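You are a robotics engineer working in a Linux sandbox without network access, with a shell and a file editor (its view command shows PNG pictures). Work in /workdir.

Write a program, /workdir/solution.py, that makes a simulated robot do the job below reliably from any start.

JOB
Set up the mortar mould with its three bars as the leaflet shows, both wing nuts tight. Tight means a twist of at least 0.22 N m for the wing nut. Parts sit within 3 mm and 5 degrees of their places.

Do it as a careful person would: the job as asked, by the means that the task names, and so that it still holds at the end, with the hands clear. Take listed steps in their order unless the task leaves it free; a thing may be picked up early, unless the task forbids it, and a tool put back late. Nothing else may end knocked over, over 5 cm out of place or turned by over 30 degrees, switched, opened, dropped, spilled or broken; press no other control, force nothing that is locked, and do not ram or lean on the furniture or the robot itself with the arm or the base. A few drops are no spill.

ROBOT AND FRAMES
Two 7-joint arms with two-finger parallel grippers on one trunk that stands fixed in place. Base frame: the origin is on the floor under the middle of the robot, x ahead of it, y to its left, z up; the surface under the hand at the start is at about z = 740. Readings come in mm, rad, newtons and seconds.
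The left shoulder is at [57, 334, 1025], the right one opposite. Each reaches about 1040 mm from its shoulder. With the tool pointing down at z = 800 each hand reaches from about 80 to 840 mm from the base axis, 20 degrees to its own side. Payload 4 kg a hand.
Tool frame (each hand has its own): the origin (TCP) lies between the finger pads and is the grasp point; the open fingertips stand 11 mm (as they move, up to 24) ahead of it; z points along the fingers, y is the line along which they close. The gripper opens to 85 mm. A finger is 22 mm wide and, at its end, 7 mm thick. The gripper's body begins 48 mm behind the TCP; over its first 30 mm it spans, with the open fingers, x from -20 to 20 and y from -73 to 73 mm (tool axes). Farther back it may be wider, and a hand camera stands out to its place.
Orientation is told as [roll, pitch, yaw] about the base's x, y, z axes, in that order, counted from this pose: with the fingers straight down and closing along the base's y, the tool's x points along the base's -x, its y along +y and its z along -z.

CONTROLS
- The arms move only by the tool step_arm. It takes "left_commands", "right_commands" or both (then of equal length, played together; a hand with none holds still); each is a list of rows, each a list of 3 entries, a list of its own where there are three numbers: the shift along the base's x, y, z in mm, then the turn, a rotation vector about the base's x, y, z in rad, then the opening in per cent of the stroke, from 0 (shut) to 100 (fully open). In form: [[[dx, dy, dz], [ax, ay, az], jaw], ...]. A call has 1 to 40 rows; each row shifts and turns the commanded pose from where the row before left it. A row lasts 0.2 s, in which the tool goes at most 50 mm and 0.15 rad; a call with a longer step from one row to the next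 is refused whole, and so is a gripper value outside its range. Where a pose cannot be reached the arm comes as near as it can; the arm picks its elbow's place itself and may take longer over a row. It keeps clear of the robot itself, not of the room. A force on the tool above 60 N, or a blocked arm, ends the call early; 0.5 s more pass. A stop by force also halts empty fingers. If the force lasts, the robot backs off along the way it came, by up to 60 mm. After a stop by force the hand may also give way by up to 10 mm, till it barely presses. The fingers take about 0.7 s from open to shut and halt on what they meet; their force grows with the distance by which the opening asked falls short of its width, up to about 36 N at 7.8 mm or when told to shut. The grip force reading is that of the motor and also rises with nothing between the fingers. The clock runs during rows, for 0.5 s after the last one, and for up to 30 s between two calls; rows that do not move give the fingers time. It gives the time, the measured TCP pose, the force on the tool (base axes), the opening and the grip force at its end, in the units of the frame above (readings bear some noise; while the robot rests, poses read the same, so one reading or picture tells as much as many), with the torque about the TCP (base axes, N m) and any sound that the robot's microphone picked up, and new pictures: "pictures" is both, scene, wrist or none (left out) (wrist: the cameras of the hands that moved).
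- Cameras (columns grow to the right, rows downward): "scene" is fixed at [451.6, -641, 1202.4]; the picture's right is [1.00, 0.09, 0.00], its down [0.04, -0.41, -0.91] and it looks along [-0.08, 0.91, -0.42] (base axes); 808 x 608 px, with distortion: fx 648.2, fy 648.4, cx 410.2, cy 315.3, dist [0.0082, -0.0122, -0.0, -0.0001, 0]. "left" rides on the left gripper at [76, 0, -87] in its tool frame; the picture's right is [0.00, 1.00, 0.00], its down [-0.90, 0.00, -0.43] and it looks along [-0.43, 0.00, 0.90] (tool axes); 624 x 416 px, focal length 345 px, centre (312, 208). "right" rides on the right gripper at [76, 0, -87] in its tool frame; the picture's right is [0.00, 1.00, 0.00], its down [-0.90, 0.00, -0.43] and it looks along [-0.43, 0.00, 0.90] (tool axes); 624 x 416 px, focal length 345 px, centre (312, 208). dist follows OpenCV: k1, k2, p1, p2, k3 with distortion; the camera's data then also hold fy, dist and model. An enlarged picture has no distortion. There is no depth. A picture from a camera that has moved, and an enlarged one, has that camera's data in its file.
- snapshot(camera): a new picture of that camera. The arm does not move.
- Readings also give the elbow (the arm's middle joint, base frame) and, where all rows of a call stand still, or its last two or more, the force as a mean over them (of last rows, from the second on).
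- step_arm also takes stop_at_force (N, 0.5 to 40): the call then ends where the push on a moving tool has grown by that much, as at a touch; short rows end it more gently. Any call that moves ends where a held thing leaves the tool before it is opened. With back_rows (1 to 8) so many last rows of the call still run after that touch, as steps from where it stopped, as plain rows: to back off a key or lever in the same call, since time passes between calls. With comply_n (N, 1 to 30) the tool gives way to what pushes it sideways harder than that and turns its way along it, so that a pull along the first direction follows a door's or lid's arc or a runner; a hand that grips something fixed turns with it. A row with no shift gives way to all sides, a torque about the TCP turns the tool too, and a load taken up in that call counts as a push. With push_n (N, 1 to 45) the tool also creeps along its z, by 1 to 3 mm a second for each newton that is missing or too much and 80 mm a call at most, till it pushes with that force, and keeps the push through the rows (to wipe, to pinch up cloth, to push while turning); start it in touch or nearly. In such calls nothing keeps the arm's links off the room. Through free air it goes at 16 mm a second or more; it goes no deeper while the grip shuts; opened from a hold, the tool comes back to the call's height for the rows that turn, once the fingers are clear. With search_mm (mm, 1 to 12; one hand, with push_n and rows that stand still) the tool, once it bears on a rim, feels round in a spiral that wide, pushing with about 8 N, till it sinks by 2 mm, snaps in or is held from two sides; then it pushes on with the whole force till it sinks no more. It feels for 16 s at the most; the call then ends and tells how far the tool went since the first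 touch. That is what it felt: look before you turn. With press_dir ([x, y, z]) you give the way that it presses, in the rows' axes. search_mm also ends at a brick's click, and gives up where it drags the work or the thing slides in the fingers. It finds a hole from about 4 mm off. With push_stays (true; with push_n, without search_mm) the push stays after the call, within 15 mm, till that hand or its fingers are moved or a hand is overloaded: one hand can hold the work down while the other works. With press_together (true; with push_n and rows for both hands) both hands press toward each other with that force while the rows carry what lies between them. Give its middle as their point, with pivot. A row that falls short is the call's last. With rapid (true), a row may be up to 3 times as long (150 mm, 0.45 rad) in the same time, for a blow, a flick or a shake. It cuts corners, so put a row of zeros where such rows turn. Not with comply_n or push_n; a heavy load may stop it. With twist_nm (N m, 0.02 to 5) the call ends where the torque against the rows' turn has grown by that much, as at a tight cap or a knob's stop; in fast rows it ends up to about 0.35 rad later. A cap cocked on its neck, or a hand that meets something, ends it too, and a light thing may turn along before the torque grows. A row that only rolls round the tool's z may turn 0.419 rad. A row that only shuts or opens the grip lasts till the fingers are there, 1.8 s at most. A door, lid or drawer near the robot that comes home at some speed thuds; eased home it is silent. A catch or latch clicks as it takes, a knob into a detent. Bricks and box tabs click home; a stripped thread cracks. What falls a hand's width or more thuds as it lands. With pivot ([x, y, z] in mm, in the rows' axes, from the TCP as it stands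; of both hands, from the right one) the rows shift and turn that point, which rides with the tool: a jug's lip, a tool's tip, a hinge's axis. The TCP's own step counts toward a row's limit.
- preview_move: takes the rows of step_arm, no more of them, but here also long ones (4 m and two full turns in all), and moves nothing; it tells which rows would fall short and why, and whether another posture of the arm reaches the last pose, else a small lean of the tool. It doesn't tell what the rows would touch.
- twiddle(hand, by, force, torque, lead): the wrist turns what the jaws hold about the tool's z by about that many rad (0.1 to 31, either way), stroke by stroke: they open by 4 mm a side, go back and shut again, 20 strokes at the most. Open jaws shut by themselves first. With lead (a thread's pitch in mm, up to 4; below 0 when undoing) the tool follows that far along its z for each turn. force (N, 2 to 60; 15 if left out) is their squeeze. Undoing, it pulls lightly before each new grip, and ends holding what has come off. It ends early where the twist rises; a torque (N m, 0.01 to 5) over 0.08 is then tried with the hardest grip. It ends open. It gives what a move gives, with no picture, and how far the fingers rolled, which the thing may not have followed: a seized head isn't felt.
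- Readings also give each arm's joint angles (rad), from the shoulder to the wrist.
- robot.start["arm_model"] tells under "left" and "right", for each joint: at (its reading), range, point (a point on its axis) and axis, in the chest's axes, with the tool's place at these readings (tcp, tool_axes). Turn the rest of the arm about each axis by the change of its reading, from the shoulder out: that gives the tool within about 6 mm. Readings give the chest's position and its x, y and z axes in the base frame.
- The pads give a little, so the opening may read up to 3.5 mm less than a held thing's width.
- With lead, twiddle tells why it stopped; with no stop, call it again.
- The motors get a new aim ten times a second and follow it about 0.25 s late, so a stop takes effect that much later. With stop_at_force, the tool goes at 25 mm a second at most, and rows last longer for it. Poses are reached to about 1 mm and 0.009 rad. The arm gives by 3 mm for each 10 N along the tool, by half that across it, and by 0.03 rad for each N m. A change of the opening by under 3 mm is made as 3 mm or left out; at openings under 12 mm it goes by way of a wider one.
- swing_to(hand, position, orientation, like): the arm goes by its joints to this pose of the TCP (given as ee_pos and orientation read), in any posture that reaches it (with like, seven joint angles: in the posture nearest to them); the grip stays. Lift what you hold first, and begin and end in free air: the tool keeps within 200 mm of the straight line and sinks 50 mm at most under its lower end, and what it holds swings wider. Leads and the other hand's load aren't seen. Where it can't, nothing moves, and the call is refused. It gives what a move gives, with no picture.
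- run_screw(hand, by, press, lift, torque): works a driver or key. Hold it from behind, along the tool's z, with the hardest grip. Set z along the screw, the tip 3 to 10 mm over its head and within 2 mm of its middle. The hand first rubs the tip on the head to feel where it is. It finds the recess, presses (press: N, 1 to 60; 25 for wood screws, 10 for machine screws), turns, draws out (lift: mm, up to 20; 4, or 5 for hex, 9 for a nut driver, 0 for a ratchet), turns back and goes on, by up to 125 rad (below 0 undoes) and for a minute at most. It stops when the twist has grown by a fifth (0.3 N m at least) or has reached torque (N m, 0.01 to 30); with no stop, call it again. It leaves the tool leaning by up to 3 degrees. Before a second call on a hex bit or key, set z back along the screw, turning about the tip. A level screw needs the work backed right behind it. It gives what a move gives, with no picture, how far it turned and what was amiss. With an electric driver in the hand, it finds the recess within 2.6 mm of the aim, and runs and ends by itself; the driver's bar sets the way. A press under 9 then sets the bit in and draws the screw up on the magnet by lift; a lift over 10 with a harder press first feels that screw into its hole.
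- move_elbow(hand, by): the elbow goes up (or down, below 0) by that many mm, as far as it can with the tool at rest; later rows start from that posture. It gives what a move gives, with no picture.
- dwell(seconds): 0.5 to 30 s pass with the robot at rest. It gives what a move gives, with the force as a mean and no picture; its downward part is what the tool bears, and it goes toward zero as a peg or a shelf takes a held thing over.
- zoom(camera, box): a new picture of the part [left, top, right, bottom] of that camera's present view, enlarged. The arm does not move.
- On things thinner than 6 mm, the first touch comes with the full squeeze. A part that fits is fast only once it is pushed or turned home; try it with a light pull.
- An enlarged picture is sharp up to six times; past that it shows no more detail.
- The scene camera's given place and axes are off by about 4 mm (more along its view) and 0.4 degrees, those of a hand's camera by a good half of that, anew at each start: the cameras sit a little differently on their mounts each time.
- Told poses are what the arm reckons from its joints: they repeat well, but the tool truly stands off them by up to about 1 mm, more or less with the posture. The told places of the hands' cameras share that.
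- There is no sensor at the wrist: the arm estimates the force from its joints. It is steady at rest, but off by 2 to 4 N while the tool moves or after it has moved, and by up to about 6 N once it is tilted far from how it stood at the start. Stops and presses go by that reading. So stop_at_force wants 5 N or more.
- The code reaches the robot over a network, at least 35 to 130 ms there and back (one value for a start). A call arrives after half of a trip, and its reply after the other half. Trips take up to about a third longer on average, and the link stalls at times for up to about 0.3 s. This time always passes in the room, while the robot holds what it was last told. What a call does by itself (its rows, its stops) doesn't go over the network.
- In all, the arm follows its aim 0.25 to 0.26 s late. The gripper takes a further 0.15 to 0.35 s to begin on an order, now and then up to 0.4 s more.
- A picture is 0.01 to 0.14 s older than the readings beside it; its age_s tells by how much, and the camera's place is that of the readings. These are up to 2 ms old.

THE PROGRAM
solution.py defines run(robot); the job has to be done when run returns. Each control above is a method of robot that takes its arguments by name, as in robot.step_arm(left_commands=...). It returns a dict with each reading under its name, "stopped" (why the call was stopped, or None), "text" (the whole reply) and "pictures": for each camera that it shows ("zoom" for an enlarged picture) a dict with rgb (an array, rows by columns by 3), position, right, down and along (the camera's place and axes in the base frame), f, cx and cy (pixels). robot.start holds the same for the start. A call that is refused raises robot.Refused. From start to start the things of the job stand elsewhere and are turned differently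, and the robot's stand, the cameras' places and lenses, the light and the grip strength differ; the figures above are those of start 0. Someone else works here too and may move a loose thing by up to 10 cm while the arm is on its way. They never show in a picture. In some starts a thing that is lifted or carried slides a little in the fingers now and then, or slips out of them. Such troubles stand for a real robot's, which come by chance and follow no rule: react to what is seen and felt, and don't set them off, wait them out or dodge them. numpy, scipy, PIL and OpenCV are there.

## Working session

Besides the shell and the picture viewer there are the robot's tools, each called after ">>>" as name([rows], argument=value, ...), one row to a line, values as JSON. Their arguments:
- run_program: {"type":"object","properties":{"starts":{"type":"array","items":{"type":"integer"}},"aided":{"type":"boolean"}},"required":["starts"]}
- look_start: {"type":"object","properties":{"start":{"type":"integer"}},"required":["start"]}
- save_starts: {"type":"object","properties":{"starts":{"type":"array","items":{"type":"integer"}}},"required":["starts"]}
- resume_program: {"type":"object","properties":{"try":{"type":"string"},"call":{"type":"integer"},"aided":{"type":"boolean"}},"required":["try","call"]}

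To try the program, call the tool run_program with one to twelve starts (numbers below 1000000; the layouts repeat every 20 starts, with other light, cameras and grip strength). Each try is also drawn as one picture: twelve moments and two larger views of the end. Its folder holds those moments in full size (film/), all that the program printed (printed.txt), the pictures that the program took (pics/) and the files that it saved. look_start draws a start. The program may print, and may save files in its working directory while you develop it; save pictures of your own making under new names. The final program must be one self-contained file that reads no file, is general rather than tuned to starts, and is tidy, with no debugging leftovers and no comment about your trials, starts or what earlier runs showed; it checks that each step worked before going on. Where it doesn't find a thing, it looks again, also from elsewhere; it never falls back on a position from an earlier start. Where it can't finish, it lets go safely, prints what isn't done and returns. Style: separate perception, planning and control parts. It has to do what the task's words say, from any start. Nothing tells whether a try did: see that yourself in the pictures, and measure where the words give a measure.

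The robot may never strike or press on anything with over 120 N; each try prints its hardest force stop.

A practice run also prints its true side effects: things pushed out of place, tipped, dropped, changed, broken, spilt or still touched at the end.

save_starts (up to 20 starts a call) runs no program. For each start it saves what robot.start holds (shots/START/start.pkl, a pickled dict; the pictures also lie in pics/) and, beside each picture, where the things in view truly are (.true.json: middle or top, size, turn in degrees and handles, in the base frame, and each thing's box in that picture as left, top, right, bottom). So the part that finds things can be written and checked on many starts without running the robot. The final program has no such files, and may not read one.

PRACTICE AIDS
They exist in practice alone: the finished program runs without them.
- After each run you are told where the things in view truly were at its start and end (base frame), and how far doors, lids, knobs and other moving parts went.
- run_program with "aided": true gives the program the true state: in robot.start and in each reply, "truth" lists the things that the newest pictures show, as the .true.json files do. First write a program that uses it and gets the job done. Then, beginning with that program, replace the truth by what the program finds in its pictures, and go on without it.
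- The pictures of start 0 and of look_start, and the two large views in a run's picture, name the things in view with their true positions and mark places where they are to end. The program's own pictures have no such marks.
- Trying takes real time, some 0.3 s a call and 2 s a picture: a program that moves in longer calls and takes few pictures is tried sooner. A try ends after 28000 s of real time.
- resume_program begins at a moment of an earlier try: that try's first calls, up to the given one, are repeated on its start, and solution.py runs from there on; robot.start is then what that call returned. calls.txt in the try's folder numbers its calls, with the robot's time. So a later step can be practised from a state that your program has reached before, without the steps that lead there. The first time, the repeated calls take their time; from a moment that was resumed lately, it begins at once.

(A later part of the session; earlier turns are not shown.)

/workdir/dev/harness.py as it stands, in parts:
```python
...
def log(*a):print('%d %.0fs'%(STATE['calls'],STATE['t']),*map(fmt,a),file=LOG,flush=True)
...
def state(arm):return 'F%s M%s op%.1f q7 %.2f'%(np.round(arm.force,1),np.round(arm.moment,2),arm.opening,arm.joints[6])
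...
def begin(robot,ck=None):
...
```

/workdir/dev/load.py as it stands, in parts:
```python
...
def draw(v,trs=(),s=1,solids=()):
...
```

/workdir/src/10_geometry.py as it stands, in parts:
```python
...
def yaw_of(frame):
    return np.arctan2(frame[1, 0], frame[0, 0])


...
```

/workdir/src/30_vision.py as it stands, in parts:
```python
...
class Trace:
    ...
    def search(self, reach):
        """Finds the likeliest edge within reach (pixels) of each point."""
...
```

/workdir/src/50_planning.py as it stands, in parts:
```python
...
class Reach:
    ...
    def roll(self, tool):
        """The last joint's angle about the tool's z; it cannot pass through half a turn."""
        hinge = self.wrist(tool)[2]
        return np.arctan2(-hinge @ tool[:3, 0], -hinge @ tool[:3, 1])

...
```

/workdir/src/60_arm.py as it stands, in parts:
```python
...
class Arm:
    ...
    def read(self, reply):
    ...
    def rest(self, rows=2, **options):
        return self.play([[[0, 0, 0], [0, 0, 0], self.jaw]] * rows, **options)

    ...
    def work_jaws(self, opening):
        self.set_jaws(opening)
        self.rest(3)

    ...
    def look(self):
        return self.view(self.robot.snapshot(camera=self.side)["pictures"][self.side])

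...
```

>>> run_program(starts=[0,1,4,5])

```text
start 0: the program ran to its end; ended at 202 s after 78 calls; force stops 0; side effects: none; picture: runs/022_start0/film.png
truly, at the start (base frame, mm): mould base middle [516.0, 250.0, 788.0], turned -84.0 degrees; grooved wall middle [373.0, 548.0, 760.0], turned -71.0 degrees; grooved wall middle [444.0, 570.0, 760.0], turned -94.0 degrees; brass divider middle [323.0, 109.0, 766.0], turned -89.0 degrees; brass divider middle [324.0, 65.0, 766.0], turned -89.0 degrees; brass divider middle [324.0, 21.0, 766.0], turned -89.0 degrees; brass divider middle [325.0, -23.0, 766.0], turned -89.0 degrees; red hopper frame middle [610.0, 574.0, 748.0], turned -88.0 degrees; blue bar guide middle [419.0, 248.0, 746.0], turned -90.0 degrees; black collared bar middle [595.0, -29.0, 788.0], turned -97.0 degrees; yellow collared bar middle [588.0, -83.0, 788.0], turned -97.0 degrees; black collared bar middle [602.0, 26.0, 788.0], turned -97.0 degrees; wing nut middle [391.0, 83.0, 748.0], turned 108.0 degrees; wing nut middle [370.0, -115.0, 748.0], turned -126.0 degrees; bar holder middle [595.0, -29.0, 756.0], turned -97.0 degrees; leaflet middle [825.0, 236.0, 873.0], turned -81.0 degrees
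truly, at the end (base frame, mm): mould base middle [516.0, 250.0, 788.0], turned -84.0 degrees; grooved wall middle [490.0, 248.0, 772.0], turned -84.0 degrees; grooved wall middle [477.0, 566.0, 746.0], turned -95.0 degrees; brass divider middle [323.0, 109.0, 766.0], turned -89.0 degrees; red hopper frame middle [610.0, 574.0, 748.0], turned -88.0 degrees; blue bar guide middle [419.0, 248.0, 746.0], turned -90.0 degrees; black collared bar middle [595.0, -29.0, 788.0], turned -97.0 degrees; yellow collared bar middle [588.0, -83.0, 788.0], turned -97.0 degrees; black collared bar middle [602.0, 26.0, 788.0], turned -97.0 degrees; wing nut middle [391.0, 83.0, 748.0], turned 108.0 degrees; wing nut middle [370.0, -115.0, 748.0], turned -126.0 degrees
Setback with a wall on its pins: the left arm stopped: the wall slipped out.
Setback with a wall on its pins: the wall cannot be gripped where it lies.
Setback with a wall on its pins: the wall cannot be gripped where it lies.
Setback with a wall on its pins: the wall cannot be gripped where it lies.
Setback with a wall on its pins: the wall cannot be gripped where it lies.
Setback with a wall on its pins: the wall cannot be gripped where it lies.
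Not done: a wall on its pins; a divider in its grooves; a divider in its grooves; a divider in its grooves; a divider in its grooves; the hopper frame; the bar guide; a wing nut, tight; a wing nut, tight; the black bar in its hole; the yellow bar in its hole; the black bar in its hole

start 1: the program ran to its end; ended at 526 s after 231 calls; force stops 0; side effects: none; picture: runs/022_start1/film.png
truly, at the start (base frame, mm): mould base middle [537.0, 61.0, 788.0], turned -90.0 degrees; grooved wall middle [449.0, 318.0, 760.0], turned -29.0 degrees; grooved wall middle [337.0, 364.0, 760.0], turned 92.0 degrees; brass divider middle [395.0, -122.0, 766.0], turned -75.0 degrees; brass divider middle [406.0, -165.0, 766.0], turned -75.0 degrees; brass divider middle [418.0, -207.0, 766.0], turned -75.0 degrees; brass divider middle [429.0, -250.0, 766.0], turned -75.0 degrees; red hopper frame middle [609.0, 395.0, 748.0], turned -105.0 degrees; blue bar guide middle [384.0, 98.0, 746.0], turned -104.0 degrees; black collared bar middle [546.0, -182.0, 788.0], turned -60.0 degrees; yellow collared bar middle [573.0, -229.0, 788.0], turned -60.0 degrees; black collared bar middle [518.0, -134.0, 788.0], turned -60.0 degrees; wing nut middle [472.0, -331.0, 748.0], turned -96.0 degrees; wing nut middle [319.0, -84.0, 748.0], turned -120.0 degrees; divider holder middle [412.0, -186.0, 749.0], turned -75.0 degrees; bar holder middle [546.0, -182.0, 756.0], turned -60.0 degrees
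truly, at the end (base frame, mm): mould base middle [537.0, 61.0, 788.0], turned -90.0 degrees; grooved wall middle [511.0, 61.0, 772.0], turned -90.0 degrees; grooved wall middle [563.0, 61.0, 772.0], turned 90.0 degrees; brass divider middle [538.0, 37.0, 772.0], turned -90.0 degrees; brass divider middle [537.0, -11.0, 772.0], turned -90.0 degrees; brass divider middle [538.0, 85.0, 772.0], turned -90.0 degrees; brass divider middle [537.0, 133.0, 772.0], turned 90.0 degrees; red hopper frame middle [538.0, 60.0, 800.0], turned -90.0 degrees; blue bar guide middle [473.0, 77.0, 746.0], turned -92.0 degrees; black collared bar middle [546.0, -182.0, 788.0], turned -60.0 degrees; yellow collared bar middle [573.0, -229.0, 788.0], turned -60.0 degrees; black collared bar middle [518.0, -134.0, 788.0], turned -60.0 degrees; wing nut middle [472.0, -331.0, 748.0], turned -96.0 degrees; wing nut middle [319.0, -84.0, 748.0], turned -120.0 degrees; divider holder middle [412.0, -185.0, 749.0], turned -75.0 degrees; bar holder middle [546.0, -182.0, 756.0], turned -60.0 degrees
Setback with a divider in its grooves: the left arm stopped: stopped in row 3 (left hand): it sank and bears again, or is held from two sides; the commanded pose is now the measured one.
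Setback with the bar guide: the right arm stopped: the bar guide slipped out.
Setback with the bar guide: the bar guide cannot be gripped where it lies.
Setback with the bar guide: the bar guide cannot be gripped where it lies.
Setback with the bar guide: the bar guide cannot be gripped where it lies.
Setback with the bar guide: the bar guide cannot be gripped where it lies.
Not done: the bar guide; a wing nut, tight; a wing nut, tight; the black bar in its hole; the yellow bar in its hole; the black bar in its hole

start 4: the program ran to its end; ended at 1865 s after 768 calls; force stops 0; side effects: none; picture: runs/022_start4/film.png
truly, at the start (base frame, mm): mould base middle [577.0, 178.0, 788.0], turned -63.0 degrees; grooved wall middle [421.0, 542.0, 760.0], turned 64.0 degrees; grooved wall middle [503.0, 437.0, 760.0], turned -98.0 degrees; brass divider middle [381.0, 30.0, 766.0], turned -87.0 degrees; brass divider middle [383.0, -14.0, 766.0], turned -87.0 degrees; brass divider middle [384.0, -58.0, 766.0], turned -87.0 degrees; brass divider middle [386.0, -102.0, 766.0], turned -87.0 degrees; red hopper frame middle [644.0, 520.0, 748.0], turned -92.0 degrees; blue bar guide middle [437.0, 304.0, 746.0], turned -90.0 degrees; black collared bar middle [674.0, -63.0, 788.0], turned -98.0 degrees; yellow collared bar middle [666.0, -118.0, 788.0], turned -98.0 degrees; black collared bar middle [681.0, -9.0, 788.0], turned -98.0 degrees; wing nut middle [667.0, -228.0, 748.0], turned -25.0 degrees; wing nut middle [531.0, -26.0, 748.0], turned 81.0 degrees; divider holder middle [384.0, -36.0, 749.0], turned -87.0 degrees; bar holder middle [674.0, -63.0, 756.0], turned -98.0 degrees
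truly, at the end (base frame, mm): mould base middle [576.0, 178.0, 788.0], turned -63.0 degrees; grooved wall middle [600.0, 190.0, 772.0], turned 117.0 degrees; grooved wall middle [553.0, 166.0, 772.0], turned -63.0 degrees; brass divider middle [544.0, 242.0, 772.0], turned -63.0 degrees; brass divider middle [587.0, 157.0, 772.0], turned -63.0 degrees; brass divider middle [566.0, 200.0, 772.0], turned -63.0 degrees; red hopper frame middle [577.0, 178.0, 801.0], turned -63.0 degrees; blue bar guide middle [577.0, 178.0, 815.0], turned -63.0 degrees; black collared bar middle [674.0, -61.0, 788.0], turned -98.0 degrees; yellow collared bar middle [669.0, -95.0, 800.0], turned -79.0 degrees; black collared bar middle [599.0, 136.0, 805.0], turned 177.0 degrees; wing nut middle [626.0, 80.0, 830.0], turned 30.0 degrees; wing nut middle [526.0, 276.0, 833.0], turned -134.0 degrees
Setback with a wing nut, tight: no hand can bring the wing nut to its place.
Setback with the yellow bar in its hole: the right arm stopped: stopped in row 3 (right hand): it sank and bears again, or is held from two sides; the commanded pose is now the measured one.
Setback with the yellow bar in its hole: the fingers missed the yellow bar.
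Setback with the yellow bar in its hole: the yellow bar is not to be seen.
Setback with the yellow bar in its hole: the yellow bar is not to be seen.
Setback with the yellow bar in its hole: the yellow bar is not to be seen.
Not done: the yellow bar in its hole; the black bar in its hole

start 5: the program ran to its end; ended at 1001 s after 476 calls; force stops 0; side effects: none; picture: runs/022_start5/film.png
truly, at the start (base frame, mm): mould base middle [518.0, 193.0, 788.0], turned 86.0 degrees; grooved wall middle [375.0, 190.0, 760.0], turned -94.0 degrees; grooved wall middle [417.0, 455.0, 760.0], turned -89.0 degrees; brass divider middle [451.0, -1.0, 766.0], turned -89.0 degrees; brass divider middle [452.0, -45.0, 766.0], turned -89.0 degrees; brass divider middle [452.0, -89.0, 766.0], turned -89.0 degrees; brass divider middle [453.0, -133.0, 766.0], turned -89.0 degrees; red hopper frame middle [518.0, 467.0, 748.0], turned 104.0 degrees; blue bar guide middle [317.0, 359.0, 746.0], turned 94.0 degrees; black collared bar middle [545.0, -39.0, 788.0], turned -105.0 degrees; yellow collared bar middle [530.0, -92.0, 788.0], turned -105.0 degrees; black collared bar middle [560.0, 14.0, 788.0], turned -105.0 degrees; wing nut middle [279.0, -218.0, 748.0], turned -94.0 degrees; wing nut middle [370.0, 13.0, 748.0], turned -53.0 degrees; divider holder middle [452.0, -67.0, 749.0], turned -89.0 degrees; bar holder middle [545.0, -39.0, 756.0], turned -105.0 degrees
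truly, at the end (base frame, mm): mould base middle [518.0, 193.0, 788.0], turned 86.0 degrees; grooved wall middle [492.0, 195.0, 772.0], turned -94.0 degrees; grooved wall middle [544.0, 191.0, 772.0], turned 86.0 degrees; brass divider middle [517.0, 169.0, 772.0], turned -94.0 degrees; brass divider middle [521.0, 217.0, 772.0], turned -94.0 degrees; brass divider middle [523.0, 265.0, 772.0], turned -95.0 degrees; brass divider middle [513.0, 121.0, 772.0], turned -94.0 degrees; red hopper frame middle [518.0, 192.0, 801.0], turned 86.0 degrees; blue bar guide middle [518.0, 193.0, 815.0], turned 86.0 degrees; black collared bar middle [514.0, 145.0, 805.0], turned -94.0 degrees; yellow collared bar middle [518.0, 194.0, 805.0], turned -95.0 degrees; black collared bar middle [522.0, 241.0, 804.0], turned -94.0 degrees; wing nut middle [510.0, 83.0, 835.0], turned -55.0 degrees; wing nut middle [527.0, 302.0, 830.0], turned 42.0 degrees
Setback with a divider in its grooves: the left arm stopped: stopped in row 3 (left hand): it sank and bears again, or is held from two sides; the commanded pose is now the measured one.
The mould is set up.
```

```bash
cd /workdir; W=210 ./lg runs/022_start5 | sed -n '/== a wing nut/,$p' | grep -v '#' | head -120
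```

```text
197 415s == a wing nut, tight
197 415s plan 0.0s none wing nut/wing nut
197 415s plan 0.7s wing nut left 1.00 grip[-0.0 17.6 26.4 | -180.0 -50.0 -90.0] 10
197 415s plan 0.1s wing nut left 0.00 grip[-0.0 17.6 26.4 | -180.0 -50.0 -90.0] 2
201 436s elbow {'hand': 'left', 'by': 37.04414007883116} [120.9, 13.0, 1293.9]
207 444s picked F[ 1.9 -0.6 -3.6] M[ 0.09 -0.24 -0.19] op40.0 q7 0.81
209 452s elbow {'hand': 'left', 'by': 130.93307540145008} [393.9, 182.9, 1233.7]
216 460s plan 0.0s wing nut left 0.00 grip[0.0 0.0 27.4 | 180.0 0.0 -0.0] 0
219 474s elbow {'hand': 'left', 'by': 47.22120352368168} [238.0, 169.2, 1371.1]
227 490s picked F[ 0.6 -0.8 -1.2] M[ 0.39 0.07 -0.06] op16.7 q7 -0.18
236 506s inserted [-0.6 0. 6.7 -3.1 -0.9 -4.7] F[ 0.4 0.1 -1.2] M[0.15 0.15 0.01] op16.7 q7 -1.76
240 510s above_seat wing nut 6.95
244 523s roll 0.52 True z849.5 F[-0.1 -0.7 4.9] M[0.05 0.17 0.02] op16.7 q7 1.44
251 538s roll 3.14 True z848.6 F[-0.3 0. 4.6] M[0.2 0.14 0.11] op16.7 q7 1.93
256 549s roll 3.14 True z848.5 F[-0.9 0.3 0.4] M[-0.02 -0.03 0.15] op16.7 q7 1.28
263 562s roll 3.14 True z849.1 F[ 1.6 -2.1 0.5] M[ 0.25 0.04 -0.12] op16.7 q7 1.20
267 571s roll 3.14 True z849.0 F[ 1.7 -1.7 1.4] M[ 0.23 0.28 -0.1 ] op16.7 q7 1.30
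272 582s ! step_arm stopped in row 7 (left hand): the torque grew by the amount asked; the commanded pose is now the measured one [] [509.3, 82.5, 848.8] [0.7, 0.1, 0.6]
272 582s roll 3.14 False z848.8 F[0.7 0.1 0.6] M[0.06 0.09 0.14] op16.7 q7 0.24
272 582s time: 582.3
left_ee_pos: [509.3, 82.5, 848.8]
left_orientation: [-0.003, 0.0, 2.308]
left_ft_force: [0.7, 0.1, 0.6]
left_moment: [0.06, 0.09, 0.14]
left_opening: 16.7
left_finger_force: 39.8
left_joint angles: [0.417, 0.689, -0.141, 1.55, 0.119, 0.911, 0.236]
left_elbow: [305.9, 226.9, 1349.8]
right
273 584s rest F[0.7 0.1 0.3] M[0.06 0.08 0.1 ] op16.7 q7 0.24
275 586s more F[ 0.3 -0.2 0.3] M[ 0.13 -0.03 0.11] op16.7 q7 0.27 yaw -0.875
277 589s more F[ 0.9 -0.7 -0.4] M[0.22 0.07 0.2 ] op16.7 q7 0.30 yaw -0.911
279 592s more F[ 1.1 -0.5 0.3] M[0.21 0.01 0.14] op16.7 q7 0.34 yaw -0.957
281 594s more F[ 0.4 0.2 -0.3] M[ 0.09 -0.04 0.16] op16.7 q7 0.37 yaw -0.997
283 597s open F[ 0.3 0.1 -0.2] M[ 0.11 -0.05 0.16] op30.4 q7 0.37 yaw -0.997
288 602s above_seat wing nut 0.63
288 602s == a wing nut, tight
288 602s plan 0.0s none wing nut
288 602s plan 0.5s wing nut left 1.07 grip[-0.0 17.6 26.4 | -180.0 -50.0 -90.0] 10
288 602s plan 0.1s wing nut left 0.00 grip[-0.0 17.6 26.4 | -180.0 -50.0 -90.0] 9
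295 616s picked F[ 1.5 0.2 -2.1] M[ 0.14 -0.16 0.27] op39.6 q7 0.45
297 624s elbow {'hand': 'left', 'by': 113.46554087874365} [397.0, 186.9, 1231.0]
304 632s plan 0.0s wing nut left 0.00 grip[0.0 0.0 27.4 | 180.0 0.0 -0.0] 0
311 646s picked F[ 1.4 -1.2 -1. ] M[0.31 0.26 0. ] op16.7 q7 0.38
313 656s elbow {'hand': 'left', 'by': 68.05653865436807} [278.0, 261.1, 1378.1]
320 664s inserted [-0.9 0.1 6.3 2.6 1.9 -6.3] F[-0.5 -1.5 2.1] M[0.02 0.11 0.02] op16.7 q7 -1.30
324 668s above_seat wing nut 7.11
328 680s roll 0.17 True z847.9 F[-0.8 0. 4.8] M[0.1 0.12 0.11] op16.7 q7 1.51
335 696s roll 3.14 True z848.0 F[-1.6 -0.1 5. ] M[0.04 0.08 0.09] op16.7 q7 2.00
342 710s roll 3.14 True z848.2 F[3.2 1.7 0.1] M[ 0.25 0.12 -0.02] op16.7 q7 1.07
346 722s roll 3.14 True z847.8 F[2.5 1.3 0.7] M[ 0.34 0.08 -0.03] op16.7 q7 1.24
353 735s roll 3.14 True z848.4 F[-1.2 -0.8 0.7] M[0.09 0.03 0.05] op16.7 q7 1.28
359 748s roll 3.14 True z847.8 F[0.3 1.1 0.9] M[ 0.38 -0.04 -0.01] op16.7 q7 1.19
366 760s roll 3.14 True z848.6 F[-0.8 -1.3 -0.1] M[ 0.19 0.1 -0.07] op16.7 q7 1.30
373 781s roll 3.14 True z847.8 F[-0.3 -1.1 0.1] M[ 0.22 0.01 -0.06] op16.7 q7 1.99
379 798s roll 3.14 True z848.7 F[-2.5 -3. 0.7] M[0.28 0.02 0.07] op16.7 q7 2.32
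383 812s roll 3.14 True z848.2 F[-1.6 -1.2 0.3] M[ 0.08 -0.08 0.15] op16.7 q7 2.37
389 828s roll 3.14 True z847.4 F[1.3 1.7 0.3] M[ 0.26 -0.13 0.13] op16.7 q7 2.40
394 844s roll 3.14 True z848.3 F[-0.1 -1.2 0. ] M[0.23 0.02 0.02] op16.7 q7 2.43
398 860s roll 3.14 True z848.1 F[ 0.8 -1.4 0.1] M[0.3 0.18 0.09] op16.7 q7 2.44
403 872s ! step_arm stopped in row 10 (left hand): the torque grew by the amount asked; the commanded pose is now the measured one [] [526.3, 301.9, 848.1] [0.2, -1.8, 0.7]
403 872s roll 3.14 False z848.1 F[ 0.2 -1.8 0.7] M[ 0.47 0.17 -0.07] op16.7 q7 0.49
403 872s time: 871.7
left_ee_pos: [526.3, 301.9, 848.1]
left_orientation: [0.0, -0.003, -2.756]
left_ft_force: [0.2, -1.8, 0.7]
left_moment: [0.47, 0.17, -0.07]
left_opening: 16.7
left_finger_force: 40.2
left_joint angles: [0.806, 1.08, 1.466, 1.749, -1.098, 1.4, 0.489]
left_elbow: [326.8, 68.0, 1218.1]
righ
404 874s rest F[ 0.8 -1.8 0.5] M[ 0.4 0.2 -0.02] op16.7 q7 0.49
406 876s more F[-0.1 -1.6 0.3] M[0.41 0.11 0.07] op16.7 q7 0.52 yaw 0.355
408 878s more F[ 0. -1.6 0.1] M[0.37 0.07 0.12] op16.7 q7 0.55 yaw 0.316
410 881s more F[ 0.9 -1.6 0.9] M[0.39 0.17 0.12] op16.7 q7 0.59 yaw 0.276
412 883s more F[ 0.7 -0.5 0.2] M[0.2 0.25 0.11] op16.7 q7 0.62 yaw 0.238
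414 887s open F[ 0.5 -0.5 0.2] M[ 0.23 0.22 -0.03] op29.7 q7 0.63 yaw 0.229
419 891s above_seat wing nut -0.22
419 891s == the black bar in its hole
419 891s plan 1.3s black bar left 0.00 grip[0.0 0.0 85.4 | 180.0 0.0 180.0] 0
421 901s elbow {'hand': 'left', 'by': 59.661792249865115} [278.1, 99.8, 1301.0]
427 910s picked F[ 0.7 -0.5 -0.1] M[0.21 0.17 0.01] op16.7 q7 1.37
433 923s inserted [-0.1 0.2 -0.4 0.9 5.4 4.4] F[ 1.2 -0.2 5. ] M[0.25 0.24 0.1 ] op16.7 q7 1.52
437 928s above_seat black bar -0.06
437 928s == the yellow bar in its hole
437 928s plan 0.6s yellow bar left 0.05 grip[0.0 0.0 85.4 | 180.0 0.0 180.0] 0
444 941s picked F[ 0.3 -0.4 -2. ] M[ 0.16 -0.04 0.04] op16.7 q7 1.27
452 958s inserted [ 0.3 -0.2 0.7 -0.1 1.6 -1.8] F[-0.5 -0.5 1.3] M[ 0.2 -0.03 -0.07] op16.7 q7 1.68
456 962s above_seat yellow bar 0.58
456 962s == the black bar in its hole
456 962s plan 0.7s black bar left 0.00 grip[0.0 0.0 85.4 | 180.0 0.0 180.0] 0
463 975s picked F[ 0.3 -0.8 -0.7] M[ 0.28 0.16 -0.03] op16.7 q7 1.46
469 989s inserted [-0.1 -0.2 -0.5 -3.7 2.6 1.6] F[ 0. -0.5 4.6] M[0.28 0.19 0.09] op16.7 q7 1.73
473 994s above_seat black bar -0.04
476 1001s PRINT The mould is set up.
476 1001s cpu 52.37 elbow y 510.90 edge 635.00
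```

```bash
cd /workdir; W=230 ./lg runs/022_start0 | sed -n '/== a wall/,$p' | tail -32 | head -24; echo; W=230 ./lg runs/022_start1 | sed -n '/== the bar guide/,$p' | head -24
```

```text
56 171s #12 follow_mould mould sup 0.93 n100 [-0.4 0.2 -0.2 0. -0. -2.4]
59 174s #13 follow_load wall sup 0.92 n124 [-0. 0. 0.1 -0.1 -0.5 0.4]
59 174s #14 follow_load wall sup 0.92 n124 [-0. 0. 0.1 -0.1 -0.5 0.4]
59 174s #15 follow_mould mould sup 0.94 n95 [ 0. 0. -0.3 0.1 0. 1.7]
63 180s inserted [-0.2 0.4 0.6 -0.1 4. -1.1] F[0.3 0.5 0.1] M[ 0. -0.07 0.03] op12.0 q7 -1.70
67 185s #16 follow_mould mould sup 0.90 n239 [ 0.4 0.1 -0.7 0.1 -0.9 1.4]
67 185s #17 above_seat wall sup 0.92 n260 [ 0.2 -0.1 0.4 0. 0.2 -0.5]
67 185s #18 above_seat wall sup 0.92 n260 [-0.2 -0.1 1.2 -0.7 6.3 -0.5]
67 185s above_seat wall 0.43
67 185s == a wall on its pins
67 185s plan 0.0s none wall
67 185s plan 0.0s none wall
67 185s plan 0.0s none wall
67 185s PRINT Setback with a wall on its pins: the wall cannot be gripped where it lies.
70 195s plan 0.0s none wall
70 195s plan 0.0s none wall
70 195s plan 0.0s none wall
70 195s PRINT Setback with a wall on its pins: the wall cannot be gripped where it lies.
72 197s plan 0.0s none wall
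72 197s plan 0.0s none wall
72 197s plan 0.0s none wall
72 197s PRINT Setback with a wall on its pins: the wall cannot be gripped where it lies.
74 199s plan 0.0s none wall
74 199s plan 0.0s none wall

198 450s == the bar guide
198 450s plan 0.4s bar guide right 0.01 grip[0.0 0.0 27.4 | 180.0 0.0 -0.0] 0
201 464s #99 follow_mould mould sup 0.76 n1165 [-0.4 1.2 0.2 3.6 -0.5 -0.2]
203 467s #100 follow bar guide sup 0.93 n220 [-0.7 0.8 0.1 -0. 0.2 1.6]
205 470s #101 follow bar guide sup 0.92 n211 [ 0.2 0.1 -0.2 0. 0.1 0.4]
208 476s picked F[-0.5 -1.5 0. ] M[ 0.13 -0.01 -0.05] op17.9 q7 0.24
209 478s ! step_arm stopped in row 8 (right hand): the held thing left the tool; the commanded pose is now the measured one [] [504.1, 65.0, 881.5] [-2.0, 0.1, 1.0]
209 478s ~ ['heard: thud']
209 478s PRINT Setback with the bar guide: the right arm stopped: the bar guide slipped out.
221 507s elbow {'hand': 'left', 'by': 44.403426162938615} [295.9, 264.1, 1366.8]
222 507s revise2 edge 580.00 3 views; lost ['bar guide']
222 507s accept bar guide 0.70 [474 77 741] | rejected bar guide 0.07 bar guide 0.07 bar guide 0.06
222 507s revised in 1s; lost []
222 507s plan 0.3s none bar guide
222 507s plan 0.4s none bar guide
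222 507s plan 0.4s none bar guide
222 507s PRINT Setback with the bar guide: the bar guide cannot be gripped where it lies.
225 517s plan 0.3s none bar guide
225 517s plan 0.3s none bar guide
225 517s plan 0.3s none bar guide
225 517s PRINT Setback with the bar guide: the bar guide cannot be gripped where it lies.
227 520s plan 0.3s none bar guide
227 520s plan 0.3s none bar guide
227 520s plan 0.3s none bar guide
```

```bash
cd /workdir; W=200 ./lg runs/022_start4 | sed -n '/== a wing nut/,$p' | grep -v -e ' left_' -e '^left_' -e '^right' -e elbow -e 'follow_mould' -e ' more ' -e ' roll 3.14 True' | awk '!/follow_load/ || (++n%4==0)' | head -120;  W=200 ./lg runs/022_start0 | grep -B6 -A6 'left the tool'
```

```text
166 350s == a wing nut, tight
166 350s plan 0.0s none wing nut/wing nut
166 350s plan 1.2s wing nut right 0.90 grip[-0.0 17.6 26.4 | -180.0 -50.0 -90.0] 7
166 350s plan 0.1s wing nut right 0.00 grip[-0.0 17.6 26.4 | -180.0 -50.0 -90.0] 2
169 363s #94 follow wing nut sup 0.74 n227 [ 1.3 -1.2 0.3 0.2 0.4 -0. ]
171 366s #95 follow wing nut sup 0.75 n222 [ 0.1 0.5 -1.1 -0.1 3.4 0. ]
174 371s picked F[ 1.5 -0.1 -1.5] M[0.18 0.11 0.34] op39.8 q7 -1.01
180 385s #99 follow_load wing nut sup 0.76 n201 [ -0. -0.2 -0.5 -10.7 -0.2 -0.4]
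184 391s plan 0.0s wing nut left 0.66 grip[0.0 0.0 27.4 | 180.0 0.0 180.0] 0
187 405s #100 follow wing nut sup 0.77 n195 [-2.1 5.3 -1.5 -0.1 -0. 9.1]
189 408s #101 follow wing nut sup 0.73 n177 [-0.1 -0.1 0.5 0.2 -0.1 -6.7]
192 413s picked F[-1.1 -0.2 -1.5] M[ 0.06 -0.07 0.02] op16.8 q7 -1.39
198 422s #106 follow_load wing nut sup 0.73 n167 [ 0. -0.1 -0.1 0.5 3.8 -0.7]
200 426s inserted [ 1.1 0.3 5.8 1.4 -1.1 -4.2] F[-1.9 -0.9 1.2] M[ 0.26 0.21 -0.07] op16.8 q7 0.47
204 431s #109 above_seat wing nut sup 0.38 n141 [ 0.3 0.2 0.1 0.4 -1.1 -373.1]
204 431s #110 above_seat wing nut sup 0.84 n174 [ 0.3 0.3 6. -9.4 9. -24.8]
204 431s above_seat wing nut 6.17
208 440s roll 1.05 True z849.1 F[-3.7 -1.3 2.5] M[ 0.39 -0.03 0.09] op16.8 q7 1.44
280 626s ! step_arm stopped in row 4 (left hand): the torque grew by the amount asked; the commanded pose is now the measured one [] [627.9, 81.1, 849.5] [-0.7, -0.5, -1.2]
280 626s roll 3.14 False z849.5 F[-0.7 -0.5 -1.2] M[ 0.18 -0.09 0.03] op16.8 q7 -0.53
280 626s time: 625.6

281 627s rest F[-1.4 -0.5 -1.2] M[ 0.13 -0.12 0.1 ] op16.8 q7 -0.53
291 641s open F[ 0. -0.1 -1. ] M[0.15 0.13 0.08] op29.6 q7 -0.39 yaw 0.536
296 645s #112 above_seat wing nut sup 0.44 n209 [ 0.1 0.2 -0.1 -0.1 0. -136.8]
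296 645s #113 above_seat wing nut sup 0.44 n210 [ 0.2 0.4 -0.8 -4.1 1.9 -132.5]
296 645s above_seat wing nut -0.13
296 645s == a wing nut, tight
296 645s plan 0.0s none wing nut
296 645s plan 0.8s none wing nut
296 645s plan 0.7s wing nut right 2.31 grip[0.0 17.9 21.2 | -180.0 75.0 90.0] 1
296 645s plan 0.3s wing nut right 0.86 grip[-0.0 17.6 26.4 | -180.0 -50.0 -90.0] 7
301 665s #114 follow wing nut sup 0.82 n108 [ 0.1 -0.2 -1.2 -0. -1. 0. ]
303 668s #115 follow wing nut sup 0.77 n155 [ 0.1 -0.2 0.6 0.1 -2.4 0. ]
306 673s picked F[ 0. 0.1 -0.5] M[-0.06 -0.02 -0.1 ] op39.8 q7 2.34
310 679s #119 follow_load wing nut sup 0.60 n157 [ 0. 0.1 0.1 29.4 -0.3 0.1]
314 685s plan 0.0s none wing nut
314 685s plan 0.4s wing nut right 0.93 grip[-0.0 17.6 26.4 | -180.0 -50.0 -90.0] 42
314 685s plan 0.1s wing nut right 0.16 grip[-0.0 17.6 26.4 | -180.0 -50.0 -90.0] 11
316 692s #120 follow wing nut sup 0.55 n224 [ 0.6 -1.4 1.7 -0. -34.7 -0.2]
318 695s #121 follow wing nut sup 0.64 n221 [ 0.8 0.8 -0.2 -0.3 -19.4 -0.2]
321 700s picked F[ 1.8 -0.4 0. ] M[0.09 0.07 0.12] op40.2 q7 -0.49
325 712s #125 follow_load wing nut sup 0.66 n135 [ 0.1 -2.8 -7.7 -79. -0.3 -0. ]
329 718s plan 0.0s none wing nut
329 718s plan 0.2s wing nut right 0.07 grip[-0.0 17.6 26.4 | -180.0 -50.0 -90.0] 31
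329 718s plan 0.1s wing nut right 0.09 grip[-0.0 17.6 26.4 | -180.0 -50.0 -90.0] 11
331 721s #126 follow wing nut sup 0.55 n140 [-0.4 5.1 -0.6 -0.1 -0. -6.6]
333 724s #127 follow wing nut sup 0.64 n214 [ -0.4 -0.3 -1.3 0.1 -0.2 -61.9]
336 729s picked F[2.8 1. 0.6] M[-0.11 0.28 0.23] op40.2 q7 2.47
340 735s #131 follow_load wing nut sup 0.70 n208 [ 0. 0.2 0.2 11.4 -0.5 -0.3]
344 741s PRINT Setback with a wing nut, tight: no hand can bring the wing nut to its place.
347 751s plan 0.0s none wing nut
347 751s plan 0.2s wing nut right 0.01 grip[-0.0 17.6 26.4 | -180.0 -50.0 -90.0] 42
347 751s plan 0.1s wing nut right 0.10 grip[-0.0 17.6 26.4 | -180.0 -50.0 -90.0] 11
350 762s #132 follow wing nut sup 0.66 n137 [ 1.6 4. -1. 0.1 0. -23.3]
352 764s #133 follow wing nut sup 0.62 n211 [ 0. -0.1 -1.2 0.1 -0. -9.3]
355 770s picked F[ 3. -0.6 1. ] M[0.11 0.24 0.18] op40.2 q7 2.42
359 775s #137 follow_load wing nut sup 0.75 n206 [ 0. 0. 0.1 1.1 -0.3 -1. ]
363 781s plan 0.0s none wing nut
363 781s plan 0.2s wing nut right 0.01 grip[-0.0 17.6 26.4 | -180.0 -50.0 -90.0] 43
363 781s plan 0.1s wing nut left 0.00 grip[0.0 0.0 27.4 | 180.0 0.0 180.0] 0
365 784s #138 follow wing nut sup 0.68 n141 [ 0.3 1.1 -0.5 0. 0. 3.6]
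367 786s #139 follow wing nut sup 0.73 n208 [ -0.2 -0.5 -2.2 -0. -0.1 -11.6]
370 792s picked F[2.3 0.1 0. ] M[0.2 0.19 0.29] op39.8 q7 2.52
374 798s #143 follow_load wing nut sup 0.73 n202 [-0. -0.1 -0.3 0.3 0. -0. ]
378 804s plan 0.0s wing nut left 0.00 grip[0.0 0.0 27.4 | 180.0 0.0 180.0] 0
381 816s #144 follow wing nut sup 0.79 n194 [ 0.4 4.7 -0.8 -0. 0. -17.4]
383 818s #145 follow wing nut sup 0.77 n202 [ 0.1 -0.2 0.2 -0. -0.1 6.7]
386 824s picked F[0.8 0.4 0.4] M[-0.18 0.13 0.05] op16.8 q7 -1.35
392 833s #150 follow_load wing nut sup 0.84 n162 [-1. 0. 1. -0.4 19.8 -0.5]
396 839s inserted [ 0.7 -0.3 5.3 2.6 -5.4 -0.8] F[0.2 0.2 2.7] M[-0.11 0.17 -0.06] op16.8 q7 0.59
400 844s #153 above_seat wing nut sup 0.86 n163 [ 1.9 -0.1 0.7 -0.3 0.4 3.5]
400 844s #154 above_seat wing nut sup 0.85 n171 [ 0.5 -0.1 3.9 -7.3 12. 0. ]
400 844s above_seat wing nut 0.76
404 853s roll 0.87 True z850.2 F[-0.4 0.3 3.7] M[-0.15 0.12 -0.03] op16.8 q7 1.31
410 865s ! step_arm stopped in row 4 (left hand): the torque grew by the amount asked; the commanded pose is now the measured one [] [527.5, 276.0, 850.5] [0.0, 0.4, 0.8]
410 865s roll 3.14 False z850.5 F[0. 0.4 0.8] M[-0.07 -0.05 0.1 ] op16.8 q7 0.22
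446 960s ! step_arm stopped in row 31 (left hand): the torque grew by the amount asked; the commanded pose is now the measured one [] [526.0, 275.0, 850.6] [1.4, 0.0, 2.1]
446 960s roll 3.14 False z850.6 F[1.4 0. 2.1] M[-0.04 0.14 0.13] op16.8 q7 2.25
446 960s time: 960.3
righ
447 962s rest F[0.8 0.5 2.2] M[-0.04 0.15 0.15] op16.8 q7 2.25
457 976s open F[ 0.2 -1. 0.8] M[0.27 0.02 0.14] op30.0 q7 2.37 yaw -1.927
462 980s #156 above_seat wing nut sup 0.41 n195 [ 0.4 0.4 0. -0.2 0. 11.1]
462 980s #157 above_seat wing nut sup 0.41 n194 [ 0.3 0.4 0.3 -11.9 4.5 17.2]
462 980s above_seat wing nut 0.04
462 980s == the black bar in its hole
462 980s plan 1.0s black bar right 0.00 grip[-17.6 -0.0 75.9 | 180.0 -45.5 -0.0] 8
469 1006s #159 follow black bar sup 0.85 n81 [ 1.6 0.2 0.1 -2.2 12.2 0.1]
471 1009s #160 follow black bar sup 0.87 n87 [ 0.4 -0.2 0.1 -1.1 -9.3 -0. ]
474 1016s picked F[ 2.7 0.2 -0.6] M[0.11 0.22 0.25] op16.8 q7 1.73
479 1027s #165 follow_load black bar sup 0.67 n107 [-0.3 0. -1.1 0. 7.8 -0. ]
486 1036s #171 follow_load black bar sup 0.82 n112 [-0.4 -0.1 0.1 -1. 5. -0. ]
490 1046s inserted [-0.1 0.6 11.7 2.1 -4.3 3.2] F[-1.3 1.2 -1. ] M[-0.07 -0.29 0.03] op16.8 q7 -1.77
494 1051s #174 above_seat black bar sup 0.79 n83 [ 0.1 -0.1 0.1 0.2 0.1 -0. ]
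494 1051s #175 above_seat black bar sup 0.77 n72 [-0. -0. 0.3 0.1 1.9 -0. ]
494 1051s above_seat black bar 0.10
494 1051s == the yellow bar in its hole
494 1051s plan 0.5s yellow bar right 0.00 grip[-17.6 0.0 75.9 | 180.0 45.5 180.0] 8
497 1060s #176 follow yellow bar sup 0.89 n145 [ 2.1 0.2 0.5 8.9 -0.8 0.1]
499 1063s #177 follow yellow bar sup 0.85 n145 [ 0.4 -0.2 0.1 -0.4 -4.2 -0. ]
502 1069s picked F[ 2.3 -0.2 -0.6] M[0.21 0.25 0.35] op16.8 q7 -1.23
507 1083s #182 follow_load yellow bar sup 0.85 n132 [ 3.2 -0.1 -0.2 -1.1 -38.1 -0. ]
510 1102s ! step_arm stopped in row 3 (right hand): it sank and bears again, or is held from two sides; the commanded pose is now the measured one [] [558.1, 179.3, 846.1] [-2.1, 1.0, 1.0]
510 1102s search ['the right tool went since the first touch: [-0.4, -1.9, -51.1]', 'stopped in row 3 (right hand): it sank and bears again, or is held from two sides; the commanded pose is now the me
510 1102s PRINT Setback with the yellow bar in its hole: the right arm stopped: stopped in row 3 (right hand): it sank and bears again, or is held from two sides; the commanded pose is now the measure
515 1116s #187 follow_load yellow bar sup 0.85 n135 [ 0. 0.2 0. 4.3 -2. -0.1]
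522 1134s plan 0.4s yellow bar right 0.00 grip[-17.6 0.0 75.9 | 180.0 45.5 180.0] 8
524 1140s #188 follow yellow bar sup 0.36 n147 [0.6 0.4 0.1 8.5 9.7 0.1]
526 1143s #189 follow yellow bar sup 0.42 n136 [ 1.1 -0.3 0.2 -9.7 13. 0.2]
528 1147s PRINT Setback with the yellow bar in its hole: the fingers missed the yellow bar.
540 1178s revise2 edge 685.00 3 views; lost ['yellow bar']
540 1178s accept | rejected yellow bar 0.13 yellow bar 0.00 yellow bar 0.00
540 1178s accept | rejected yellow bar 0.03 yellow bar 0.03 yellow bar 0.00
540 1178s revised in 1s; lost ['yellow bar']
562 1236s revise3 edge 685.00 10 views; lost ['yellow bar']
562 1236s accept | rejected yellow bar 0.16 yellow bar 0.00 yellow bar 0.00
562 1236s accept | rejected yellow bar 0.00 yellow bar 0.00 yellow bar 0.00
562 1236s revised in 6s; lost ['yellow bar']
587 1309s revise4 edge 685.00 10 views; lost ['yellow bar']
27 108s #1 follow_mould mould sup 0.92 n261 [ 0.4 0.5 -0.7 -0.1 -1.7 -3.1]
29 112s #2 follow wall sup 0.92 n266 [0.3 0.4 0.4 0. 0.2 0.2]
29 112s #3 follow wall sup 0.78 n254 [-0.4 -0.3 0.4 0. -0.2 -0.1]
31 114s #4 follow wall sup 0.86 n242 [ 0.5 0.1 -0.2 0. 0.5 0.2]
31 114s #5 follow wall sup 0.75 n244 [-0.7 -0. -0.3 0. -0.6 -0.3]
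34 120s picked F[ 0.8 0.8 -6.2] M[-0.11 0.05 0.06] op12.0 q7 -0.79
35 122s ! step_arm stopped in row 5 (left hand): the held thing left the tool; the commanded pose is now the measured one [] [453.7, 513.4, 871.9] [1.3, 1.6, 0.5]
35 122s PRINT Setback with a wall on its pins: the left arm stopped: the wall slipped out.
47 150s revise2 edge 730.00 3 views; lost ['wall']
47 150s accept | rejected wall 0.53 wall 0.06 wall 0.06
47 150s accept | rejected wall 0.03
47 150s accept wall 0.70 [457 568 746] | rejected wall 0.29 wall 0.17 wall 0.12
47 150s revised in 2s; lost []
```

```bash
cd /workdir; cat > solution.py <<'E'
exec(open('/workdir/dev/harness.py').read())
def run(robot):
    job=begin(robot,'/workdir/runs/022_start5/ck_9.pkl');arm=job.arms['left']
    arm.aim=arm.tool;arm.grip=GRIPS[NUT][0]
    ims=[]
    arm.work_jaws(30);arm.rest(6);log('open',state(arm))
    arm.work_jaws(0);arm.rest(6);log('shut',state(arm))
    for k in range(36):
        arm.roll(0.06);m=arm.moment[2];arm.rest(6);log('more %.2f'%m,state(arm),'yaw %.3f aim %.3f'%(yaw_of(arm.tool),yaw_of(arm.aim)))
        if k%4==0:ims.append(draw(arm.look())[200:400,200:424])
    arm.work_jaws(48);arm.rest(6);log('open',state(arm))
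    cv2.imwrite('nuts.png',np.vstack([np.hstack(ims[:5]),np.hstack(ims[4:9])]))
E
cat runs/022_start5/calls.txt | sed -n '400,416p' | cut -c1-150
```

```text
400 864.9 s step_arm
401 866.1 s step_arm
402 868.0 s step_arm
403 871.7 s step_arm
404 873.5 s step_arm
405 874.2 s step_arm
406 875.9 s step_arm
407 876.7 s step_arm
408 878.4 s step_arm
409 879.1 s step_arm
410 880.9 s step_arm
411 881.6 s step_arm
412 883.4 s step_arm
413 884.9 s step_arm
414 886.6 s step_arm
415 886.7 s snapshot
416 888.0 s step_arm
```

>>> resume_program(try="022_start5", call=414)

```text
start 5: the program ran to its end; ended at 989 s after 89 calls; force stops 0; side effects: none; picture: runs/023_start5/film.png
truly, at the start (base frame, mm): mould base middle [518.0, 193.0, 788.0], turned 86.0 degrees; grooved wall middle [375.0, 190.0, 760.0], turned -94.0 degrees; grooved wall middle [417.0, 455.0, 760.0], turned -89.0 degrees; brass divider middle [451.0, -1.0, 766.0], turned -89.0 degrees; brass divider middle [452.0, -45.0, 766.0], turned -89.0 degrees; brass divider middle [452.0, -89.0, 766.0], turned -89.0 degrees; brass divider middle [453.0, -133.0, 766.0], turned -89.0 degrees; red hopper frame middle [518.0, 467.0, 748.0], turned 104.0 degrees; blue bar guide middle [317.0, 359.0, 746.0], turned 94.0 degrees; black collared bar middle [545.0, -39.0, 788.0], turned -105.0 degrees; yellow collared bar middle [530.0, -92.0, 788.0], turned -105.0 degrees; black collared bar middle [560.0, 14.0, 788.0], turned -105.0 degrees; wing nut middle [279.0, -218.0, 748.0], turned -94.0 degrees; wing nut middle [370.0, 13.0, 748.0], turned -53.0 degrees; divider holder middle [452.0, -67.0, 749.0], turned -89.0 degrees; bar holder middle [545.0, -39.0, 756.0], turned -105.0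 degrees
truly, at the end (base frame, mm): mould base middle [518.0, 193.0, 788.0], turned 85.0 degrees; grooved wall middle [492.0, 195.0, 772.0], turned -95.0 degrees; grooved wall middle [544.0, 191.0, 772.0], turned 85.0 degrees; brass divider middle [521.0, 217.0, 772.0], turned -95.0 degrees; brass divider middle [523.0, 265.0, 772.0], turned -95.0 degrees; brass divider middle [513.0, 121.0, 772.0], turned -94.0 degrees; red hopper frame middle [518.0, 192.0, 802.0], turned 85.0 degrees; blue bar guide middle [518.0, 194.0, 816.0], turned 85.0 degrees; black collared bar middle [545.0, -39.0, 788.0], turned -105.0 degrees; yellow collared bar middle [530.0, -92.0, 788.0], turned -105.0 degrees; black collared bar middle [560.0, 14.0, 788.0], turned -105.0 degrees; wing nut middle [509.0, 83.0, 835.0], turned -55.0 degrees; wing nut middle [527.0, 303.0, 830.0], turned -79.0 degrees; leaflet middle [726.0, 158.0, 873.0], turned -91.0 degrees; bar holder middle [545.0, -39.0, 756.0], turned -105.0 degrees; divider holder middle [452.0, -66.0, 749.0], turned -89.0 degrees
```

```bash
cd /workdir; W=150 ./lg runs/023_start5; ls runs/023_start5
```

```text
292 892s open F[ 0.5 -0.6 0.1] M[ 0.24 0.23 -0.02] op29.9 q7 0.63
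294 896s shut F[ 0.5 -0.6 0.2] M[0.22 0.23 0.02] op16.7 q7 0.63
296 898s more 0.29 F[-0.1 -0.1 -0.1] M[0.08 0.09 0.17] op16.7 q7 0.69 yaw 0.177 aim 0.169
299 901s more 0.24 F[ 0.5 -0.2 0. ] M[0.12 0.14 0.15] op16.7 q7 0.74 yaw 0.116 aim 0.109
301 903s more 0.30 F[ 0.7 -1. 0.8] M[0.18 0.27 0.14] op16.7 q7 0.79 yaw 0.056 aim 0.049
303 906s more 0.28 F[ 1.8 -0.6 0.3] M[0.16 0.3 0.11] op16.7 q7 0.85 yaw -0.002 aim -0.011
305 908s more 0.38 F[ 1.6 -0.9 0.7] M[0.27 0.23 0.16] op16.7 q7 0.91 yaw -0.067 aim -0.071
308 911s more 0.41 F[ 1.2 -1. 0.6] M[0.19 0.31 0.2 ] op16.7 q7 0.96 yaw -0.122 aim -0.131
310 913s more 0.34 F[-0.2 -0.5 1.3] M[ 0.14 -0.01 0.19] op16.7 q7 1.02 yaw -0.187 aim -0.191
312 916s more 0.34 F[1.6 0.3 0.4] M[0.08 0.15 0.14] op16.7 q7 1.07 yaw -0.243 aim -0.251
314 918s more 0.28 F[ 0.7 -0.7 0.3] M[0.15 0.08 0.07] op16.7 q7 1.12 yaw -0.301 aim -0.311
317 921s more 0.24 F[ 0.8 -1. 0.3] M[0.19 0.15 0.02] op16.7 q7 1.18 yaw -0.362 aim -0.371
319 923s more 0.26 F[ 0.9 -0.6 -0.4] M[0.21 0.09 0.05] op16.7 q7 1.24 yaw -0.423 aim -0.431
321 926s more 0.33 F[ 1.1 -0.6 -0.8] M[0.23 0.16 0.05] op16.7 q7 1.29 yaw -0.479 aim -0.491
323 928s more 0.29 F[ 0.7 -0.6 -1.8] M[0.2 0.08 0.07] op16.7 q7 1.34 yaw -0.540 aim -0.551
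326 931s more 0.35 F[ 0.1 -1.2 0.2] M[0.26 0.03 0.14] op16.7 q7 1.40 yaw -0.601 aim -0.611
328 933s more 0.44 F[ 0.9 -0.7 0.9] M[0.16 0.11 0.25] op16.7 q7 1.45 yaw -0.660 aim -0.671
330 936s more 0.55 F[-0.4 -0.9 0.6] M[0.18 0.03 0.33] op16.7 q7 1.51 yaw -0.719 aim -0.731
332 938s more 0.58 F[ 0.6 -0.5 0.1] M[ 0.06 -0.04 0.36] op16.7 q7 1.56 yaw -0.783 aim -0.791
335 941s more 0.55 F[ 0.6 -1.2 -0.7] M[0.08 0.06 0.32] op16.7 q7 1.61 yaw -0.840 aim -0.851
337 943s more 0.59 F[ 0.5 -0.1 0. ] M[0.03 0.06 0.32] op16.7 q7 1.67 yaw -0.903 aim -0.911
339 946s more 0.60 F[ 0.3 -0.9 0. ] M[0.21 0.09 0.35] op16.7 q7 1.73 yaw -0.964 aim -0.971
341 948s more 0.69 F[ 0.7 -1.3 -0.4] M[0.28 0.05 0.39] op16.7 q7 1.77 yaw -1.018 aim -1.031
344 950s more 0.68 F[ 0.4 -1.3 -0.2] M[0.17 0.05 0.37] op16.7 q7 1.83 yaw -1.078 aim -1.091
346 953s more 0.70 F[ 0.7 -1.2 -0.2] M[0.13 0.14 0.41] op16.7 q7 1.88 yaw -1.142 aim -1.151
348 956s more 0.68 F[ 0.4 -1.7 -0.5] M[0.23 0.01 0.37] op16.7 q7 1.94 yaw -1.199 aim -1.211
350 958s more 0.72 F[-0.1 -1.2 0.2] M[ 0.17 -0.03 0.39] op16.7 q7 1.99 yaw -1.258 aim -1.271
353 961s more 0.77 F[-0.5 -1.3 -0.2] M[ 0.28 -0.14 0.4 ] op16.7 q7 2.04 yaw -1.317 aim -1.331
355 963s more 0.74 F[-0.3 -1.4 -0.4] M[ 0.26 -0.11 0.41] op16.7 q7 2.09 yaw -1.379 aim -1.391
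357 966s more 0.71 F[ 0.6 -1.7 0.1] M[ 0.34 -0.01 0.41] op16.7 q7 2.14 yaw -1.437 aim -1.451
359 968s more 0.84 F[ 1.7 -1.7 -0.2] M[0.38 0.13 0.47] op16.7 q7 2.20 yaw -1.498 aim -1.511
362 971s more 0.89 F[ 0.4 -1.8 -0.4] M[0.46 0.03 0.48] op16.7 q7 2.25 yaw -1.559 aim -1.571
364 973s more 0.83 F[ 0.9 -1.7 1.5] M[ 0.52 -0.02 0.45] op16.7 q7 2.30 yaw -1.617 aim -1.631
366 976s more 0.92 F[-0.3 -0.3 1.5] M[ 0.05 -0.14 0.53] op17.2 q7 2.35 yaw -1.674 aim -1.691
368 978s more 0.95 F[-0.1 -0.3 0. ] M[ 0.04 -0.09 0.52] op17.2 q7 2.40 yaw -1.737 aim -1.751
371 980s more 0.93 F[0.1 0.8 0.2] M[0.04 0.05 0.54] op17.2 q7 2.45 yaw -1.793 aim -1.811
373 983s more 1.04 F[ 0.5 -0.1 -1.1] M[0.06 0.03 0.52] op17.2 q7 2.51 yaw -1.857 aim -1.871
375 986s more 0.99 F[ 0.9 -0.7 -0.6] M[0.16 0.2 0.52] op17.2 q7 2.56 yaw -1.915 aim -1.931
377 989s open F[ 1.1 -0.9 -0.2] M[0.15 0.23 0.08] op48.0 q7 2.57
calls.txt
film
film.png
log.txt
nuts.png
pics
printed.txt
solution.py
```

View /workdir/runs/023_start5/nuts.png

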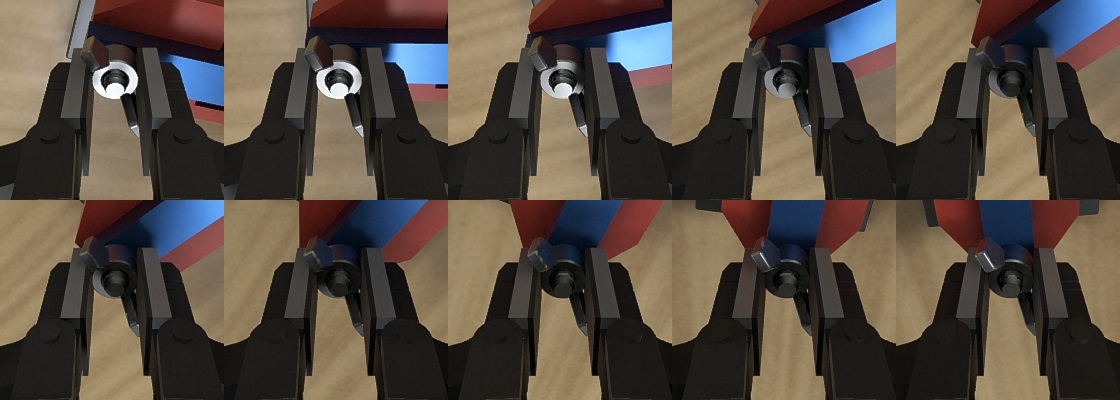

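```bash
cd /workdir; grep -h 'above_seat wing' runs/022_start5/log.txt | grep '#' | cut -c1-110; python3 - <<'E'
import cv2,numpy as np,re
def crop(p):
    a=cv2.imread(p);return a[330:624,320:620]
n5=[re.search(r'#(\d+)',l)[1] for l in open('runs/022_start5/log.txt') if '#' in l and 'above_seat wing' in l]
ims=[crop('runs/022_start4/dbg/%03d.jpg'%n) for n in(110,112,153,154,156)]+[crop('runs/022_start5/dbg/%03d.jpg'%int(n)) for n in [n5[i] for i in(1,2,3,5,6)]]
cv2.imwrite('/tmp/a.png',np.vstack([np.hstack(ims[:5]),np.hstack(ims[5:])]))
E
```

```text
240 510s   #124 above_seat wing nut sup 0.72 n174 [ -1.8  -0.4   0.8  -0.1  -0.2 -94.8]
240 510s   #125 above_seat wing nut sup 0.85 n185 [  0.   -0.4   6.7  -4.   12.5 -92.7]
288 602s   #127 above_seat wing nut sup 0.65 n148 [  0.6   0.9   0.6  -0.1  -0.  516.7]
288 602s   #128 above_seat wing nut sup 0.55 n199 [ -0.2   0.4   2.8  14.8  -8.9 101.8]
324 668s   #144 above_seat wing nut sup 0.56 n161 [ 1.   0.  -0.4 -0.   0.2 -2.8]
324 668s   #145 above_seat wing nut sup 0.89 n172 [-0.1  0.   6.9  0.4  9.2 -1.4]
419 891s   #147 above_seat wing nut sup 0.53 n208 [  0.4  -0.2  -0.2  -0.1   0.2 125.1]
419 891s   #148 above_seat wing nut sup 0.48 n182 [ -0.    0.3  -2.  -32.6  -3.5 184.5]
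```

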